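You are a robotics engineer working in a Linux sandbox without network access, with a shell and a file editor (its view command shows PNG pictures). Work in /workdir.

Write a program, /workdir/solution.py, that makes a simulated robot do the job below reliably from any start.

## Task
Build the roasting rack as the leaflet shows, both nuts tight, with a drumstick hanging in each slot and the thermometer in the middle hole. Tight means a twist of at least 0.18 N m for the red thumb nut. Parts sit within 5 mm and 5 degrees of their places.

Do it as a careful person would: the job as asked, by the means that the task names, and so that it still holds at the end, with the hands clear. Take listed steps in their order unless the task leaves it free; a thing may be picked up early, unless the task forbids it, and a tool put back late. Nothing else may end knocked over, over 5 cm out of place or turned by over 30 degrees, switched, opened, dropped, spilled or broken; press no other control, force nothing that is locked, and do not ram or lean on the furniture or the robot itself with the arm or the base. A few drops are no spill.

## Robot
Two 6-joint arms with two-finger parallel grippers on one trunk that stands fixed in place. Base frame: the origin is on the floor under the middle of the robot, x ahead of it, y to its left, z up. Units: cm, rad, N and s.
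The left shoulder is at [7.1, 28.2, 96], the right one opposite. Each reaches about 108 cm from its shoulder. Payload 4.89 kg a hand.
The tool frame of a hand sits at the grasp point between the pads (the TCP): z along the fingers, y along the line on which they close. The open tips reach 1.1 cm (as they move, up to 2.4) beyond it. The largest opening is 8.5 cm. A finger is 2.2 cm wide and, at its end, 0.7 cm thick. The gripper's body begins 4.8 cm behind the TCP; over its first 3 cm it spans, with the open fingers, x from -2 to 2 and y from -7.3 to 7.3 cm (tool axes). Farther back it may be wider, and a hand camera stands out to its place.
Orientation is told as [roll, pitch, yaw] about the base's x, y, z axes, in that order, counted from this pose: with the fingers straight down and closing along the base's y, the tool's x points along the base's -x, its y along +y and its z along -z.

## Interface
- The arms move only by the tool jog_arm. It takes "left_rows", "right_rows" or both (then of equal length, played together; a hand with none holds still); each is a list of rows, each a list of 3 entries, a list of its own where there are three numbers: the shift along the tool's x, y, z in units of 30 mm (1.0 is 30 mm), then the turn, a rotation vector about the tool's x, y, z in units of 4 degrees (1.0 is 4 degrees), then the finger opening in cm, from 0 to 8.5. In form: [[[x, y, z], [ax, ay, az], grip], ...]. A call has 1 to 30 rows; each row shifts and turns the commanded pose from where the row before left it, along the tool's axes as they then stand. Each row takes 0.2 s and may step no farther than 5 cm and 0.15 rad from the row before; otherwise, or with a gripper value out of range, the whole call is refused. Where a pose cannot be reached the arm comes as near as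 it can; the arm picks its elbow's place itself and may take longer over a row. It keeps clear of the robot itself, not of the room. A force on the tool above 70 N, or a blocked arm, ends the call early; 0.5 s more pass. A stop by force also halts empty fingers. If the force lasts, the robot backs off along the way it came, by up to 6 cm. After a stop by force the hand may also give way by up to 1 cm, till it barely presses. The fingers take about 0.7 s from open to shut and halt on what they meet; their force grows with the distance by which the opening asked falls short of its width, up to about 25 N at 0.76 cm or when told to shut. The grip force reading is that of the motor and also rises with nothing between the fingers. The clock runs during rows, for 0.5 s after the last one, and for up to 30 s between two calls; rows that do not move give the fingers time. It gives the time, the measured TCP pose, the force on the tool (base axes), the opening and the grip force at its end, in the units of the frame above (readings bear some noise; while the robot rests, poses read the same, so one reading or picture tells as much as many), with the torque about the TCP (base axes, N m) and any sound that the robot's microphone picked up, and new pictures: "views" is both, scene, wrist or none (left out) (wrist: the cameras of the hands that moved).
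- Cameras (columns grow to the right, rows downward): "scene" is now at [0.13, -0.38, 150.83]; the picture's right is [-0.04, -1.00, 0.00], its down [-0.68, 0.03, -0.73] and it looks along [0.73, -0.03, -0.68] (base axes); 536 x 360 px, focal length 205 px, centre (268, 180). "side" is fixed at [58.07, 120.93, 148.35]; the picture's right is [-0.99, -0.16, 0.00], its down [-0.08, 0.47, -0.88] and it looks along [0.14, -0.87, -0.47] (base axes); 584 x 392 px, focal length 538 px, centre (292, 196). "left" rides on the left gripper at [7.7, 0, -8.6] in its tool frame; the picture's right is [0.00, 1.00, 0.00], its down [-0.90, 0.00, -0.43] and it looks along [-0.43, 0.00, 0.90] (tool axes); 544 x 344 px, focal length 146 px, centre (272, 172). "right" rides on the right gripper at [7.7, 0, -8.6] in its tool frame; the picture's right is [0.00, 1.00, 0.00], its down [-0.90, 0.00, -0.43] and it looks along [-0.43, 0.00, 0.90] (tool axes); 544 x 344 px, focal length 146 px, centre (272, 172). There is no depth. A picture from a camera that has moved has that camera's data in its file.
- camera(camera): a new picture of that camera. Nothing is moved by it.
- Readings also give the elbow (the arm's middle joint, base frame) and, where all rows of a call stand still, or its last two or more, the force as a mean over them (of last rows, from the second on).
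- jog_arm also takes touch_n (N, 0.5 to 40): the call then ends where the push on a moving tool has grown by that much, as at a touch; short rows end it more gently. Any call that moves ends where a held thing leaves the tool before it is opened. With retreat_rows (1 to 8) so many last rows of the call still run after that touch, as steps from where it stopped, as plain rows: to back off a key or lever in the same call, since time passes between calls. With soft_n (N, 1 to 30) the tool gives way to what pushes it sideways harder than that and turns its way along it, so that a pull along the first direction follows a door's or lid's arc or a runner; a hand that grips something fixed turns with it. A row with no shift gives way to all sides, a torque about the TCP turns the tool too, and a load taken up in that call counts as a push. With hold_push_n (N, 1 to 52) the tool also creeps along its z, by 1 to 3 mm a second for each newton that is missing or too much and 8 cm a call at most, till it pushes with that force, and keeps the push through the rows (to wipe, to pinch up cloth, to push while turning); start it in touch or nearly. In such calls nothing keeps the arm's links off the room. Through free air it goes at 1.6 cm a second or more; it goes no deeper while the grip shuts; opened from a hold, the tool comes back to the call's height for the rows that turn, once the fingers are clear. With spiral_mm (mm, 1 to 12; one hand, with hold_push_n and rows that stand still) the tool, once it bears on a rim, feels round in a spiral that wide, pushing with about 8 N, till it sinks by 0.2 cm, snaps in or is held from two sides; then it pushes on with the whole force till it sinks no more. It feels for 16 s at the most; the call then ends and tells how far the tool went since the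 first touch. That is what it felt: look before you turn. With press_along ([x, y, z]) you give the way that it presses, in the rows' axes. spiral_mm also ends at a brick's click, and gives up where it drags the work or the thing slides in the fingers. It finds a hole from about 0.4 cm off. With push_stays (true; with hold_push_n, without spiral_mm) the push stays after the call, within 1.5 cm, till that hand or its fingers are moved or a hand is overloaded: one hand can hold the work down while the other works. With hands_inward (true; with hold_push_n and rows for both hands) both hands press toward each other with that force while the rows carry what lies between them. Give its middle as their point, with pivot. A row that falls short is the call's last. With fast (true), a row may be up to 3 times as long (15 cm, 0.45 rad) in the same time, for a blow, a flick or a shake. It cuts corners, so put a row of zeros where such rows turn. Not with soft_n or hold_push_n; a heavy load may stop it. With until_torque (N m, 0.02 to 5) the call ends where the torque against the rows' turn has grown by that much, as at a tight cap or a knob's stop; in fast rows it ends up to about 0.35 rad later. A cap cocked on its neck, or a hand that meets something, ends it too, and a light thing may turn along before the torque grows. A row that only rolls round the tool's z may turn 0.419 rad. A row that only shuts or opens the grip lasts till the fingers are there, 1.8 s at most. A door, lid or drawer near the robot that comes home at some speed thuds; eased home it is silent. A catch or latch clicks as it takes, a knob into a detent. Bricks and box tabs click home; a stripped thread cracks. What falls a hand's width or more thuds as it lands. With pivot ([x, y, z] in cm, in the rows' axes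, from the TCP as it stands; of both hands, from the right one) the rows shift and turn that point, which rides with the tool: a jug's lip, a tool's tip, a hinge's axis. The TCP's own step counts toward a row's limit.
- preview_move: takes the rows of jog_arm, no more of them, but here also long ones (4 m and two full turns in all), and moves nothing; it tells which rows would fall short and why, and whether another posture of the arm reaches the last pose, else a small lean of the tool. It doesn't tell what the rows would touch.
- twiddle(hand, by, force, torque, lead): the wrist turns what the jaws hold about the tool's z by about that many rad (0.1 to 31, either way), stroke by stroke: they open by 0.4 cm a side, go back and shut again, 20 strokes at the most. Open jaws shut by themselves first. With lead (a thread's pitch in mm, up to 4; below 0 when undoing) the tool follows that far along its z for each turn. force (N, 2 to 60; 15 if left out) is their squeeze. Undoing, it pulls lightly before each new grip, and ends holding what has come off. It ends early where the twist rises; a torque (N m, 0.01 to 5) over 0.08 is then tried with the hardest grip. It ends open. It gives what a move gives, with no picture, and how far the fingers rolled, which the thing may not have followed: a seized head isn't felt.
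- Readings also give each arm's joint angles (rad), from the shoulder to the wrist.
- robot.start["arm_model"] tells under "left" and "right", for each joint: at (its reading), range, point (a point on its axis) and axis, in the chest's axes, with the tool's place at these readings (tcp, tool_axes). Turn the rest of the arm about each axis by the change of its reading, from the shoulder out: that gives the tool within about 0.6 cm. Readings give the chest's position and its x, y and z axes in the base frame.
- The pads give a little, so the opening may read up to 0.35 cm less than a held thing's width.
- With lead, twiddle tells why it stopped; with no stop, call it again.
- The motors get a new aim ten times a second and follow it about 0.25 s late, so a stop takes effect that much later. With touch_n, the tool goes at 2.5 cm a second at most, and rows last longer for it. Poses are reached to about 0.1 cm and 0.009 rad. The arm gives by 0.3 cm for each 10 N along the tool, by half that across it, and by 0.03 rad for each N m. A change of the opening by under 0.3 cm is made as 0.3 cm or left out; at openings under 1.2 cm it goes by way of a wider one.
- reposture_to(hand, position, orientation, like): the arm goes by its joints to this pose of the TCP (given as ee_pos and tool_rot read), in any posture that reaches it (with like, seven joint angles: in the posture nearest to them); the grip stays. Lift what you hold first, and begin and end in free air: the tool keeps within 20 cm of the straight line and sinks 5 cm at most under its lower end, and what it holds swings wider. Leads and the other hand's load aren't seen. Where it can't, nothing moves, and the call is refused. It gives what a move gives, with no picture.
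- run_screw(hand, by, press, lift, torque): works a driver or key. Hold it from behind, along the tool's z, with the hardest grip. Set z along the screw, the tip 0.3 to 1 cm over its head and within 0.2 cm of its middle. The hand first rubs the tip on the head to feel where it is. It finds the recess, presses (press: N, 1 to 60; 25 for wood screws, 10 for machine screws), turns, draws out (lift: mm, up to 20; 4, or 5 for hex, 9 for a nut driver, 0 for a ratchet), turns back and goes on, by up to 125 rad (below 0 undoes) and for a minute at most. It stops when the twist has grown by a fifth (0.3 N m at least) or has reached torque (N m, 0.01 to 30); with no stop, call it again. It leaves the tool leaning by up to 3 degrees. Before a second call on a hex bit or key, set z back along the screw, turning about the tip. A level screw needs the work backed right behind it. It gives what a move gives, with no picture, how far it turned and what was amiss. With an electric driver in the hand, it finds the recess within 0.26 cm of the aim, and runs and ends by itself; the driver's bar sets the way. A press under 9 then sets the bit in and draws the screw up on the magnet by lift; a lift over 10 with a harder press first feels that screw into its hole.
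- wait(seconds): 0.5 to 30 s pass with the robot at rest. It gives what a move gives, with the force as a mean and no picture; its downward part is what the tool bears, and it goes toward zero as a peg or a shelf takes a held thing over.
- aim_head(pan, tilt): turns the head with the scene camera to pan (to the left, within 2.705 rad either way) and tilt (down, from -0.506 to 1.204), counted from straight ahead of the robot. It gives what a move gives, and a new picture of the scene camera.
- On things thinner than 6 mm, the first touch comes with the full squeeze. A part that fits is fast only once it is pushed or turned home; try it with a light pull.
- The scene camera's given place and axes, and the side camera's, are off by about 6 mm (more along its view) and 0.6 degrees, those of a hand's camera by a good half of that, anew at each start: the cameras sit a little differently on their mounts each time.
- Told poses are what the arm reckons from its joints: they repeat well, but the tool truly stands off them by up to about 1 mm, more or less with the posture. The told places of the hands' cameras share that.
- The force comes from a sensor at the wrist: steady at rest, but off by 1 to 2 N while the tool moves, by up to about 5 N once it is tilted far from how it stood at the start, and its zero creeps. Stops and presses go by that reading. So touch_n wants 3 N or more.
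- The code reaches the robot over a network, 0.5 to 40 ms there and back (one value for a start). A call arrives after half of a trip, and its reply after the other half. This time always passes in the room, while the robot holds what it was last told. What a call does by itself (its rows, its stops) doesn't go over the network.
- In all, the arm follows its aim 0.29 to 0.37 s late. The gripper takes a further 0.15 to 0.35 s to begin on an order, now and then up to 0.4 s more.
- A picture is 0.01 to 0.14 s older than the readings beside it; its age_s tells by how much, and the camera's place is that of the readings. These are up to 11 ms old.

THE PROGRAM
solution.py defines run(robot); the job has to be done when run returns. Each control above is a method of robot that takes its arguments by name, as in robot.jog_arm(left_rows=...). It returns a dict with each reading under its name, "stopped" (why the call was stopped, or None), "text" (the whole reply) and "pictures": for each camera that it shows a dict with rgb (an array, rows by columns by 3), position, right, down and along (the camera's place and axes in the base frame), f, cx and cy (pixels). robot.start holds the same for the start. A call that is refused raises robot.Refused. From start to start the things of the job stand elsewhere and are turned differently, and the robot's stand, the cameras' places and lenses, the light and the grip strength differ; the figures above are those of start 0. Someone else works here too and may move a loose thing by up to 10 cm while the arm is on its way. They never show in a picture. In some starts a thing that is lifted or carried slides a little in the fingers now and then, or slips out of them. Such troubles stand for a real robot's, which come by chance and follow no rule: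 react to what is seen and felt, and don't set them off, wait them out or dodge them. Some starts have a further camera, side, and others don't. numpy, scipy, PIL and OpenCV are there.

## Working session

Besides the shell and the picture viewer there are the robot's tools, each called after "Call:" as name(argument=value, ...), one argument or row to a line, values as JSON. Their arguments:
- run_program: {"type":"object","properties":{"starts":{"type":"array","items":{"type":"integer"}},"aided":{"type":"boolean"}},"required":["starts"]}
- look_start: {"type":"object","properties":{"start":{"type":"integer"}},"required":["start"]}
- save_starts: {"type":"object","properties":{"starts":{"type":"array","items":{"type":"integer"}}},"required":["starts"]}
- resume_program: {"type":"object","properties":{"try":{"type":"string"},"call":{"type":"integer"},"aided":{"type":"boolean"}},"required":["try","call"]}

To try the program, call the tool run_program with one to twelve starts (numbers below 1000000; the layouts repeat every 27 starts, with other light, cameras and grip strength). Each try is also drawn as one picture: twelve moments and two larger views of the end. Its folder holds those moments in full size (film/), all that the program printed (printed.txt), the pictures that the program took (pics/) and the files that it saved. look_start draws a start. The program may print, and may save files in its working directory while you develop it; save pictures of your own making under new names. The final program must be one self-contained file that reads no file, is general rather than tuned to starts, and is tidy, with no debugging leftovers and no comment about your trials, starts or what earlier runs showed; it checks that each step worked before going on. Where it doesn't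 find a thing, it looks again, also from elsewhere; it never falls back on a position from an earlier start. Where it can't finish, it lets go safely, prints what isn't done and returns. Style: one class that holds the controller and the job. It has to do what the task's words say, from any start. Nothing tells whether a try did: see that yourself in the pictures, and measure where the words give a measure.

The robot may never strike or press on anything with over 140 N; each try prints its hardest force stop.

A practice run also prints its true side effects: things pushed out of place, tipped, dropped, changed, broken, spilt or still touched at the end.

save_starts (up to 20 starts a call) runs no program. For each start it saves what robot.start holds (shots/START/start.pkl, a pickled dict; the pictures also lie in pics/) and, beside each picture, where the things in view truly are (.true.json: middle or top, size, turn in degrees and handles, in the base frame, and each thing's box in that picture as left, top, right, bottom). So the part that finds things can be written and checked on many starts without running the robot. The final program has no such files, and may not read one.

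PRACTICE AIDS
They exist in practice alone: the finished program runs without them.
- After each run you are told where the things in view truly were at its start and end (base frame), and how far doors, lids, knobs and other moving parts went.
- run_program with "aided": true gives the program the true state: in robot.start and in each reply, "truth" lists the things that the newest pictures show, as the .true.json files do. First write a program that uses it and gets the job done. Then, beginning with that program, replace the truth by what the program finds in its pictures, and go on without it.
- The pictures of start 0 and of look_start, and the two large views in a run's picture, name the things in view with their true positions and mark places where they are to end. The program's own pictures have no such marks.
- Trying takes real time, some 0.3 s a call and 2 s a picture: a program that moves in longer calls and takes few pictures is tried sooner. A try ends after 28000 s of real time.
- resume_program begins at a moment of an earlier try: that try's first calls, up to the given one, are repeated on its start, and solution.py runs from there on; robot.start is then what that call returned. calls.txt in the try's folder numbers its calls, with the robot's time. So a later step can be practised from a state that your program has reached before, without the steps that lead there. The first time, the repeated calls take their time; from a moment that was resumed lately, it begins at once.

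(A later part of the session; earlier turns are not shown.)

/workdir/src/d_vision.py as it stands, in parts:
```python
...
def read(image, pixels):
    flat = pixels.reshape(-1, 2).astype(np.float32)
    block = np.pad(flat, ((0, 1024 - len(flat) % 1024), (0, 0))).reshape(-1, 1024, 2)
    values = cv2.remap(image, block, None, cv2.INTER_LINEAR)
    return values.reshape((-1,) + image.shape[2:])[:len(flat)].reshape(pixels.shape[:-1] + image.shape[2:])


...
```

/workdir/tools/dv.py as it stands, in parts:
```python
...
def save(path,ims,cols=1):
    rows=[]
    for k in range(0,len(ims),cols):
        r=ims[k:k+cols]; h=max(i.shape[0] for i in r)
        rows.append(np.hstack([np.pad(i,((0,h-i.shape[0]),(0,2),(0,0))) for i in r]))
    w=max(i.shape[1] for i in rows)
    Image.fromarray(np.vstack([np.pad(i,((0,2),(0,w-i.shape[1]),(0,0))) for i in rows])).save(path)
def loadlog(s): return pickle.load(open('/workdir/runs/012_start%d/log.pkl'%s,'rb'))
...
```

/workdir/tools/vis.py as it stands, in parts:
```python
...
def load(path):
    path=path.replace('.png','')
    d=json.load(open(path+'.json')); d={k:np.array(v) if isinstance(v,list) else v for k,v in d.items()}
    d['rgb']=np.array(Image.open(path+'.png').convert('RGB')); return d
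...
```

```bash
cd /workdir; cat lib.py; cat dev_collect.py; ls runs; ls shots/0 shots/0/pics; cat shots/0/pics/000_scene.true.json | head -c 3000
```

```text
import numpy as np, json
from scipy.spatial.transform import Rotation as Rot
R0=np.diag([-1.,1.,-1.])
def rpy2R(r): return Rot.from_euler('xyz',r).as_matrix()@R0
def R2rpy(R): return Rot.from_matrix(R@R0).as_euler('xyz')
def ori(tilt=0,yaw=0,spin=0):
    "tilt forward (deg) of fingers, heading yaw of the tilt, spin about the tool z first"
    return Rot.from_euler('z',yaw,degrees=True).as_matrix()@Rot.from_euler('y',-tilt,degrees=True).as_matrix()@Rot.from_euler('z',spin,degrees=True).as_matrix()@R0
class C:
    def __init__(s,robot):
        s.r=robot; s.last=robot.start
        s.cmd={h:s.pose(h) for h in('left','right')}
        s.grip={h:min(8.5,s.last[h+'_finger_gap']) for h in('left','right')}
        s.n=0
    def pose(s,h): return np.array(s.last[h+'_ee_pos'],float),rpy2R(s.last[h+'_tool_rot'])
    def rows(s,h,p,R,grip=None,step=3.,turn=0.12,frm=None):
        p0,Ra=frm or s.pose(h); p=np.array(p,float)
        rv=Rot.from_matrix(Ra.T@R).as_rotvec()
        n=max(1,int(np.ceil(max(np.linalg.norm(p-p0)/step,np.linalg.norm(rv)/turn))))
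        g=s.grip[h] if grip is None else grip
        out=[];Rc=Ra
        for i in range(n):
            out.append([list(Rc.T@(p-p0)/n/3.),list(np.degrees(rv/n)/4),g])
            Rc=Rc@Rot.from_rotvec(rv/n).as_matrix()
        return out
    def show(s,h,tag=''):
        l=s.last
        print(tag,h,'t',l['time'],'p',l[h+'_ee_pos'],'rot',l[h+'_tool_rot'],'F',l[h+'_wrist_force'],'T',l[h+'_torque'],'gap',l[h+'_finger_gap'],l[h+'_grasp_force'])
    def move(s,h,p=None,R=None,grip=None,step=3.,turn=0.12,views='none',tag='',**kw):
        p=s.cmd[h][0] if p is None else np.array(p,float); R=s.cmd[h][1] if R is None else R
        rows=s.rows(h,p,R,grip,step,turn)
        if grip is not None: s.grip[h]=grip
        while rows:
            part,rows=rows[:30],rows[30:]
            s.last=s.r.jog_arm(**{h+'_rows':part},views=views if not rows else 'none',**kw)
            if s.last['stopped']: break
        s.cmd[h]=(p,R)
        if s.last['stopped']: s.cmd[h]=s.pose(h); print('   STOP',s.last['stopped'])
        elif np.linalg.norm(s.pose(h)[0]-p)>1.2: s.show(h,'FAR'); print(s.last['text']); raise SystemExit
        for k in s.last:
            if not k.startswith(('left','right','chest','head','stop','text','time','truth','pictures')): print('   ',k,s.last[k])
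        s.show(h,tag+' err %s'%np.round(s.pose(h)[0]-p,2))
        return s.last
    def pic(s,cam):
        r=s.r.camera(camera=cam); return r['pictures'][cam]
    def truth(s,name,r=None):
        r=r or s.r.start
        return [t for t in r['truth'] if name in t['name']]

def reach(h,p,R):
    "returns slack of arm stretch (cm), wrist1 capsule end, q6"
    sg=1 if h=='left' else -1
    base=np.array([6.,42.*sg,96.]); W=np.array(p,float)-24.2*R[:,2]-base
    r=np.hypot(W[0],W[1]); psi=np.arctan2(W[1],W[0])+sg*np.arcsin(13.4/r)
    f=np.array([np.cos(psi),np.sin(psi),0]); n=np.array([-f[1],f[0],0])
    a=np.cross(R[:,2],n); a/=np.linalg.norm(a)
    V=W-10*a; D=np.hypot(V@f,V[2])
    return 81.7-D, base+W-11*a, np.arctan2(a@R[:,1],-a@R[:,0])

def tr(r,n): print('   TRUE',n,[(t['centre'],t['yaw'],t['tilt']) for t in r['truth'] if n in t['name']])
PARK={'left':[55,45,115],'right':[55,-45,115]}
import sys,os
sys.path.insert(0,'/workdir')
from lib import *
def run(robot):
    c=C(robot); c.show=lambda *a:None
    rail=c.truth('rail')[0]['centre']; X,Y=round(rail[0]-12.5-4.5)+4.5,round(rail[1])
    log=[]
    def snap(h,tag):
        r=robot.camera(camera=h); p=dict(r['pictures'][h]); p.update(tag=tag,hand=h,tcp=c.pose(h),gap=c.last[h+'_finger_gap'],truth=r['truth']); log.append(p); return r
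    def near(r,name,p):
        T=[t for t in r['truth'] if name in t['name']]
        return min(T,key=lambda t:np.linalg.norm(np.array(t['centre'])-p)) if T else None
    def inhand(h,name,tag):
        r=snap(h,tag); p,R=c.pose(h); t=near(r,name,p)
        if t: print('HAND',tag,'t',c.last['time'],np.round(R.T@(np.array(t['centre'])-p),2),t['yaw'],t['tilt'],'gap',c.last[h+'_finger_gap'],t['centre'])
        return t
    try:
        for h in PARK: c.move(h,PARK[h],ori(0),grip=8.5)
        snap('left','park'); snap('right','park'); p=dict(c.pic('scene')); p.update(tag='scene',hand='scene'); log.append(p)
        for h,s in(('right',-1),('left',1)):
            c.move(h,[X-12,Y+s*28,108],ori(0)); snap(h,'high')
            c.move(h,[X-8,Y+s*8,106],ori(0)); snap(h,'high')
            for dx,dy,z,t,hd,sp in((-3,17,88,0,0,0),(-3,17,88,0,0,80),(-3,17,88,0,0,-80),(3,15,90,35,0,-150*s),(3,15,92,30,-40*s,-60*s),(5,16,90,35,0,0)):
                if sp==-80: c.move(h,None,ori(0))
                if sp==-150*s: c.move(h,None,ori(0,0,-80*s)) if s>0 else (c.move(h,None,ori(0)),c.move(h,None,ori(0,0,80)))
                c.move(h,[X+dx,Y+s*dy,z],ori(t,hd,sp)); snap(h,'cal')
            c.move(h,[X-10,Y+s*15,108],ori(0)); c.move(h,PARK[h],ori(0))
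        for k,(py,sy) in enumerate(((31.5,-18.6),(38.5,18.6))):
            h,hd=('right',90) if k==0 and Y<0 and X>87 else ('left',0)
            R=ori(55,hd); P=np.array([X-14,Y+py,86.]); S=np.array([X-.27,Y+sy,86.])
            c.move(h,P-9*R[:,2]+[0,0,12],R,grip=4); snap(h,'postlook')
            c.move(h,P-6*R[:,2],R); snap(h,'postlook')
            c.move(h,P,R,step=1.5); c.move(h,P,R,grip=0); inhand(h,'post','post0')
            c.move(h,P+[0,0,6],R,step=1); inhand(h,'post','post1')
            c.move(h,[X-12,Y+22,92],R); R=ori(55)
            c.move(h,S+[0,0,5],R); t=inhand(h,'post','post2')
            c.move(h,c.cmd[h][0]+[S[0]-t['centre'][0],S[1]-t['centre'][1],88.3-t['centre'][2]],R)
            c.move(h,c.cmd[h][0]+[0,0,-4.2],R,step=.3,touch_n=6)
            c.move(h,c.pose(h)[0],R,grip=3.5)
            c.move(h,c.cmd[h][0]-7*R[:,2],R); inhand(h,'post','post3')
            c.move(h,c.cmd[h][0]+[-5,0,12],R)
            if h=='right' or k==1: c.move(h,PARK[h],ori(0))
        h,s=('left',1) if Y>-1 else ('right',-1)
        c.move(h,[X-8,Y+3*s,106],ori(20,0,-90*s)); R=ori(40,0,180); P=np.array([X+9.7,Y,78.3])
        c.move(h,[X+3,Y,100],R,grip=4.8); snap(h,'raillook')
        c.move(h,P+[-1,0,7],R); t=inhand(h,'rail','raillook')
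        P=np.array(t['centre'])+[-2.85,0,1.3]
        c.move(h,P+[0,0,3],R); snap(h,'raillook'); c.move(h,P,R,step=.3,touch_n=4); c.move(h,None,R,grip=0); inhand(h,'rail','rail0')
        c.move(h,P+[0,0,3],R,step=.5); c.move(h,P+[-2,0,18],R,step=1.5); inhand(h,'rail','rail1')
        c.move(h,[X-3.3,Y,95.6],R,step=1.5); t=inhand(h,'rail','rail2')
        c.move(h,c.cmd[h][0]+[X-.4-t['centre'][0],Y-t['centre'][1],0])
        c.move(h,c.cmd[h][0]+[0,0,-3],None,step=.15,touch_n=5); inhand(h,'rail','rail3')
        c.move(h,None,None,grip=4.8); c.move(h,c.cmd[h][0]+[-4,0,3]); inhand(h,'rail','rail4')
        c.move(h,[X-14,Y+3*s,106],ori(20,0,-90*s)); c.move(h,PARK[h],ori(0))
        nuts=sorted({tuple(t['centre']) for p in log[:20] for t in p.get('truth',[]) if 'nut' in t['name']},key=lambda n:-n[1])
        for (h,s),n in zip((('left',1),('right',-1)),nuts):
            n=list(n[:2])
            if reach(h,n+[100],ori(0))[0]<1 or np.hypot(n[0]-X+14,n[1]-Y+38.5)<10 or abs(n[0]-X)<11.5: print('skip nut'); continue
            c.move(h,n+[102],ori(0),grip=4.5); c.move(h,n+[86],ori(0)); t=inhand(h,'nut','nutlook'); print('nut moved',np.round(np.array(t['centre'][:2])-n,1)); n=t['centre'][:2]
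            c.move(h,n+[81]); t=inhand(h,'nut','nutlook'); c.move(h,n+[78.05],step=1); c.move(h,None,None,grip=0); inhand(h,'nut','nut0')
            c.move(h,n+[100]); inhand(h,'nut','nut1'); R=ori(4 if reach(h,[X,Y+s*18.6,98],ori(0))[0]<.2 else 0)
            c.move(h,[X-.27,Y+s*18.6,98],R); t=inhand(h,'nut','nut2')
            c.move(h,c.cmd[h][0]+[X-.27-t['centre'][0],Y+s*18.6-t['centre'][1],-1.2])
            c.move(h,c.cmd[h][0]+[0,0,-2],step=.15,touch_n=4); inhand(h,'nut','nut3')
            for i in range(5):
                r=c.last=robot.twiddle(hand=h,by=31,force=15,torque=.3,lead=1.0); c.cmd[h]=c.pose(h); c.grip[h]=r[h+'_finger_gap']; print('TW',r['fingers rolled'],r['stopped'])
                if r['stopped']: break
            c.move(h,c.cmd[h][0]+[-1,0,3],None,grip=4); inhand(h,'nut','nut4'); c.move(h,c.cmd[h][0]+[-8,0,5]); c.move(h,None,ori(0,0,-80) if R2rpy(c.cmd[h][1])[2]<0 else ori(0)); c.move(h,PARK[h],ori(0))
        for h,s in(('left',1),('right',-1)):
          for dy,sy,lean in((40,2.8,0),(33.4,8.4,0),(26.8,14,12)):
            dy*=s; sy*=s; lean*=s
            R=Rot.from_euler('x',-lean,degrees=True).as_matrix()@ori(-8)
            G=np.array([X+2.5-2.9,Y+dy,77.9]); P=G-.9*R[:,2]; N=R.T@(G+[7.85,0,0]-P)
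            c.move(h,[X-6,Y+dy+4*s,102],ori(0),grip=5.5)
            c.move(h,P+[0,3*s if lean else 0,8],R); t=inhand(h,'drum','drumlook')
            c.move(h,P-4*R[:,2],R); c.move(h,P,R,step=1,touch_n=8); c.move(h,None,None,grip=0); inhand(h,'drum','drum0')
            c.move(h,P-4*R[:,2],R,step=1); c.move(h,[X-5,Y+33*s,96],ori(10)); R=ori(70); c.move(h,[X-11,Y+27*s,97],ori(60))
            H=np.array([X-1.25,Y+sy,93.45])-R@N
            c.move(h,H+[-5,0,0],R); inhand(h,'drum','drum2')
            c.move(h,H+[.3,0,0],R,step=.3,touch_n=6); c.move(h,c.cmd[h][0]+[-.05,0,-1.2],R,step=.15,touch_n=3)
            c.move(h,None,R,grip=4.8); c.move(h,c.cmd[h][0]+[-7,0,0],R,step=1); inhand(h,'drum','drum4')
            c.move(h,[X-12,Y+22*s,98],ori(50))
          c.move(h,PARK[h],ori(0))
        h='right'; R=ori(35,25); D=np.array([X-14,Y-38.5,83.1]); P=D-R@[1.0,0,2.2]
        c.move(h,[X-12,Y-38.5,92],ori(0),grip=6); snap(h,'thermolook')
        c.move(h,P+[0,0,6],R); inhand(h,'thermo','thermolook')
        c.move(h,P,R,step=1,touch_n=5); c.move(h,None,None,grip=0); inhand(h,'thermo','thermo0')
        c.move(h,P+[0,0,9],R,step=1.5); inhand(h,'thermo','thermo1'); c.move(h,P+[0,0,20],R)
        Q=P-D+[X+1.25,Y,92.7+7.0+.7]; c.move(h,Q+[0,0,2.5],R); c.move(h,Q,R); t=inhand(h,'thermo','thermo2')
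        c.move(h,c.cmd[h][0]+[X+1.25-t['centre'][0],Y-t['centre'][1],0])
        c.move(h,c.cmd[h][0]+[0,0,-8.2],R,step=.3,touch_n=3); inhand(h,'thermo','thermo3')
        c.move(h,None,None,grip=5); c.move(h,c.cmd[h][0]-5*R[:,2],R); inhand(h,'thermo','thermo4')
        c.move(h,c.cmd[h][0]+[-5,0,5]); c.move(h,PARK[h],ori(0))
    except (SystemExit,TypeError) as e: print('ABORT',repr(e))
    import pickle; pickle.dump(dict(X=X,Y=Y,log=log,start={k:v for k,v in robot.start.items()}),open('log.pkl','wb'))
    for i in range(12): print('.'*250)
003_start10
004_start0
005_start0
006_start1
007_start1
008_start1
009_start1
010_start1
011_start1
012_start14
012_start2
012_start26
012_start3
012_start7
012_start8
013_start3
014_start100
014_start101
014_start102
014_start103
014_start104
014_start105
014_start106
014_start107
014_start108
014_start109
014_start110
014_start111
015_start3
016_start3
017_start3
018_start3
019_start3
shots/0:
pics
start.pkl

shots/0/pics:
000_left.json
000_left.png
000_left.true.json
000_right.json
000_right.png
000_right.true.json
000_scene.json
000_scene.png
000_scene.true.json
000_side.json
000_side.png
000_side.true.json
{"time_s": 0.0, "things": [{"name": "rack post", "centre": [70.5, 39.5, 84.6], "size": [1.4, 1.4, 17.6], "yaw": -90.0, "tilt": 0, "foot_top_z": [75.8, 93.4], "box": [170, 171, 182, 196]}, {"name": "rack post", "centre": [70.5, 32.5, 84.6], "size": [1.4, 1.4, 17.6], "yaw": -90.0, "tilt": 0, "foot_top_z": [75.8, 93.4], "box": [186, 171, 197, 196]}, {"name": "slotted rail", "centre": [97.0, 1.0, 77.0], "size": [40.4, 5.7, 0.5], "yaw": -90.0, "tilt": 0, "foot_top_z": [76.8, 77.3], "box": [224, 159, 293, 167]}, {"name": "spiced drumstick", "centre": [87.0, 41.0, 77.9], "size": [4.3, 4.3, 12.6], "yaw": -90.0, "tilt": 90, "foot_top_z":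 [75.2, 80.5], "box": [180, 166, 191, 183]}, {"name": "spiced drumstick", "centre": [87.0, 34.4, 77.9], "size": [4.3, 4.3, 12.6], "yaw": -90.0, "tilt": 90, "foot_top_z": [75.2, 80.5], "box": [193, 166, 203, 183]}, {"name": "spiced drumstick", "centre": [87.0, 27.8, 77.9], "size": [4.3, 4.3, 12.6], "yaw": -90.0, "tilt": 90, "foot_top_z": [75.2, 80.5], "box": [205, 165, 214, 182]}, {"name": "spiced drumstick", "centre": [87.0, -25.8, 77.9], "size": [4.3, 4.3, 12.6], "yaw": -90.0, "tilt": 90, "foot_top_z": [75.2, 80.5], "box": [305, 169, 312, 180]}, {"name": "spiced drumstick", "centre": [87.0, -32.4, 77.9], "size": [4.3, 4.3, 12.6], "yaw": -90.0, "tilt": 90, "foot_top_z": [75.2, 80.5], "box": [315, 165, 324, 179]}, {"name": "spiced drumstick", "centre": [87.0, -39.0, 77.9], "size": [4.3, 4.3, 12.6], "yaw": -90.0, "tilt": 90, "foot_top_z": [75.2, 80.5]}, {"name": "oven thermometer", "centre": [70.5, -37.5, 80.1], "size": [4.2, 4.2, 8.1], "yaw": -90.0, "tilt": 0, "foot_top_z": [76.1, 84.2], "box": [334, 179, 344, 187]}, {"name": "red thumb nut", "centre": [66.9, 0.5, 76.2], "size": [2.6, 2.6, 1.6], "yaw": -21.0, "tilt": 0, "foot_top_z": [75.4, 77.0]}, {"name": "red thumb nut", "centre": [68.0, -14.7, 76.2], "size": [2.6, 2.6, 1.6], "yaw": -77.0, "tilt": 0, "foot_top_z": [75.4, 77.0]}, {"name": "ribbed meat tray", "centre": [87.0, 34.4, 76.3], "size": [20.4, 16.0, 1.9], "yaw": -90.0, "tilt": 0, "foot_top_z": [75.4, 77.3], "box": [178, 166, 219, 187]}]}
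```

View /workdir/start0/pics/000_side.png

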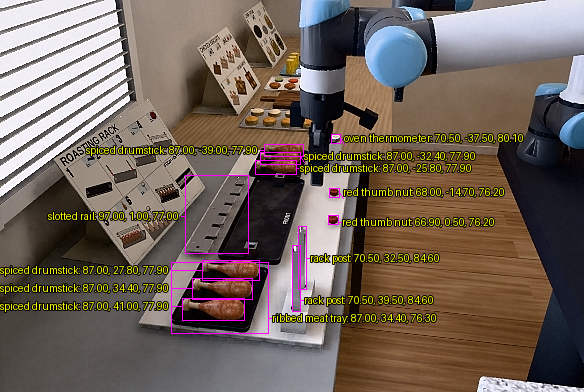

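```bash
cd /workdir; cat > /tmp/t.py <<'E'
exec(open('/workdir/tools/dv.py').read())
s=pickle.load(open('shots/0/start.pkl','rb')); print(list(s.keys())); print(s['pictures'].keys(), s['pictures']['left'].keys())
L=loadlog(3); print(L['X'],L['Y'])
for i,p in enumerate(L['log']): print(i,p['tag'],p['hand'],end=' | ')
ims=[L['log'][i]['rgb'] for i in (0,1,2,3,4,11)]
save('v/a.png',ims,2)
E
python /tmp/t.py; cat tools/summ.py; ls runs/012_start3 runs/012_start3/film | head -40; head -c 1500 runs/012_start3/calls.txt
```

```text
['stopped', 'text', 'time', 'left_ee_pos', 'left_tool_rot', 'left_wrist_force', 'left_torque', 'left_finger_gap', 'left_grasp_force', 'left_joint angles', 'left_elbow', 'right_ee_pos', 'right_tool_rot', 'right_wrist_force', 'right_torque', 'right_finger_gap', 'right_grasp_force', 'right_joint angles', 'right_elbow', 'chest position', 'chest axes', 'head pan, tilt', 'pictures', 'arm_model']
dict_keys(['scene', 'right', 'left', 'side']) dict_keys(['position', 'right', 'down', 'along', 'f', 'cx', 'cy', 'age_s', 'rgb'])
84.5 6
0 park left | 1 park right | 2 scene scene | 3 high right | 4 high right | 5 cal right | 6 cal right | 7 cal right | 8 cal right | 9 cal right | 10 cal right | 11 high left | 12 high left | 13 cal left | 14 cal left | 15 cal left | 16 cal left | 17 cal left | 18 cal left | 19 postlook left | 20 postlook left | 21 post0 left | 22 post1 left | 23 post2 left | 24 post3 left | 25 postlook left | 26 postlook left | 27 post0 left | 28 post1 left | 29 post2 left | 30 post3 left | 31 raillook left | 32 raillook left | 33 raillook left | 34 rail0 left | 35 rail1 left | 36 rail2 left | 37 rail3 left | 38 rail4 left | 39 nutlook right | 40 nutlook right | 41 nut0 right | 42 nut1 right | 43 nut2 right | 44 nut3 right | 45 nut4 right | 46 drumlook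 left | 47 drum0 left | 48 drum2 left | 49 drum4 left | 50 drumlook left | 51 drum0 left | 52 drum2 left | 53 drum4 left | 54 drumlook left | 55 drum0 left | 56 drum2 left | 57 drum4 left | 58 drumlook right | 59 drum0 right | 60 drum2 right | 61 drum4 right | 62 drumlook right | 63 drum0 right | 64 drum2 right | 65 drum4 right | 66 drumlook right | 67 drum0 right | 68 drum2 right | 69 drum4 right | 70 thermolook right | 71 thermolook right | 72 thermo0 right | 73 thermo1 right | 74 thermo2 right | 75 thermo3 right | 76 thermo4 right | import json,glob,pickle,sys,os
import numpy as np
for s in sorted(int(x) for x in os.listdir('shots')):
    d=pickle.load(open(f'shots/{s}/start.pkl','rb'))
    T={}
    for f in glob.glob(f'shots/{s}/pics/*.true.json'):
        for t in json.load(open(f))['things']:
            T[(t['name'],tuple(t['centre']))]=t
    g=lambda n:[(t['centre'][0],t['centre'][1],t['yaw']) for k,t in sorted(T.items()) if n in t['name']]
    print(s,'side' in d['pictures'],'rail',g('rail'),'th',g('thermo'),'post',g('post'),'nut',g('nut'),'pan',g('pan'),len(g('drum')),set(t['yaw'] for t in T.values() if 'drum' in t['name']), set(t['name'] for t in T.values())-{'oven thermometer','rack post','red thumb nut','slotted rail','spiced drumstick','ribbed meat tray','drip pan'})
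runs/012_start3:
calls.txt
film
film.png
log.pkl
pics
printed.txt
solution.py

runs/012_start3/film:
00_0s.png
01_21s.png
02_39s.png
03_65s.png
04_83s.png
05_107s.png
06_127s.png
07_162s.png
08_306s.png
09_404s.png
10_476s.png
11_565s.png
1 1.9 s jog_arm
2 4.2 s jog_arm
3 4.3 s camera
4 4.3 s camera
5 4.3 s camera
6 7.2 s jog_arm
7 7.2 s camera
8 9.3 s jog_arm
9 9.4 s camera
10 11.5 s jog_arm
11 11.5 s camera
12 14.6 s jog_arm
13 14.7 s camera
14 17.8 s jog_arm
15 20.9 s jog_arm
16 20.9 s camera
17 24.0 s jog_arm
18 27.1 s jog_arm
19 30.2 s jog_arm
20 30.2 s camera
21 32.8 s jog_arm
22 32.8 s camera
23 36.3 s jog_arm
24 36.3 s camera
25 38.6 s jog_arm
26 42.2 s jog_arm
27 44.5 s jog_arm
28 44.5 s camera
29 46.6 s jog_arm
30 46.6 s camera
31 48.7 s jog_arm
32 48.8 s camera
33 51.9 s jog_arm
34 51.9 s camera
35 55.0 s jog_arm
36 58.1 s jog_arm
37 58.2 s camera
38 59.1 s jog_arm
39 62.2 s jog_arm
40 62.2 s camera
41 64.7 s jog_arm
42 64.7 s camera
43 68.2 s jog_arm
44 68.3 s camera
45 70.6 s jog_arm
46 73.5 s jog_arm
47 75.8 s jog_arm
48 75.8 s camera
49 77.5 s jog_arm
50 77.6 s camera
51 79.1 s jog_arm
52 80.6 s jog_arm
53 80.6 s camera
54 82.5 s jog_arm
55 82.5 s camera
56 84.1 s jog_arm
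57 87.8 s jog_arm
58 87.8 s camera
59 88.7 s jog_arm
60 90.6 s jog_arm
61 92.2 s jog_arm
62 93.5 s jog_arm
63 93.5 s camera
64 95.2 s jog_arm
65 99.9 s jog_arm
66 100.0 s camera
67 101.7 s jog_arm
68 101.7 s camera
69 103.2 s jog_arm
70 104.7 s jog_arm
71 104.7 s camera
72 106.7 s jog_arm
73 106.7 s camera
74 108.6 s jog_arm
75 110.4 s jog_arm
76 110.5 s camera
77 111.4 s jog_arm
78 113.0 s jog_arm
79 114.5 s jog_arm
80 115.8 s jog_arm
81 115.9 s camera
82 117.6 s jog_arm
83 120.3 s jog_arm
84 124.0 s jog_arm
85 127.5 s jog_arm
```

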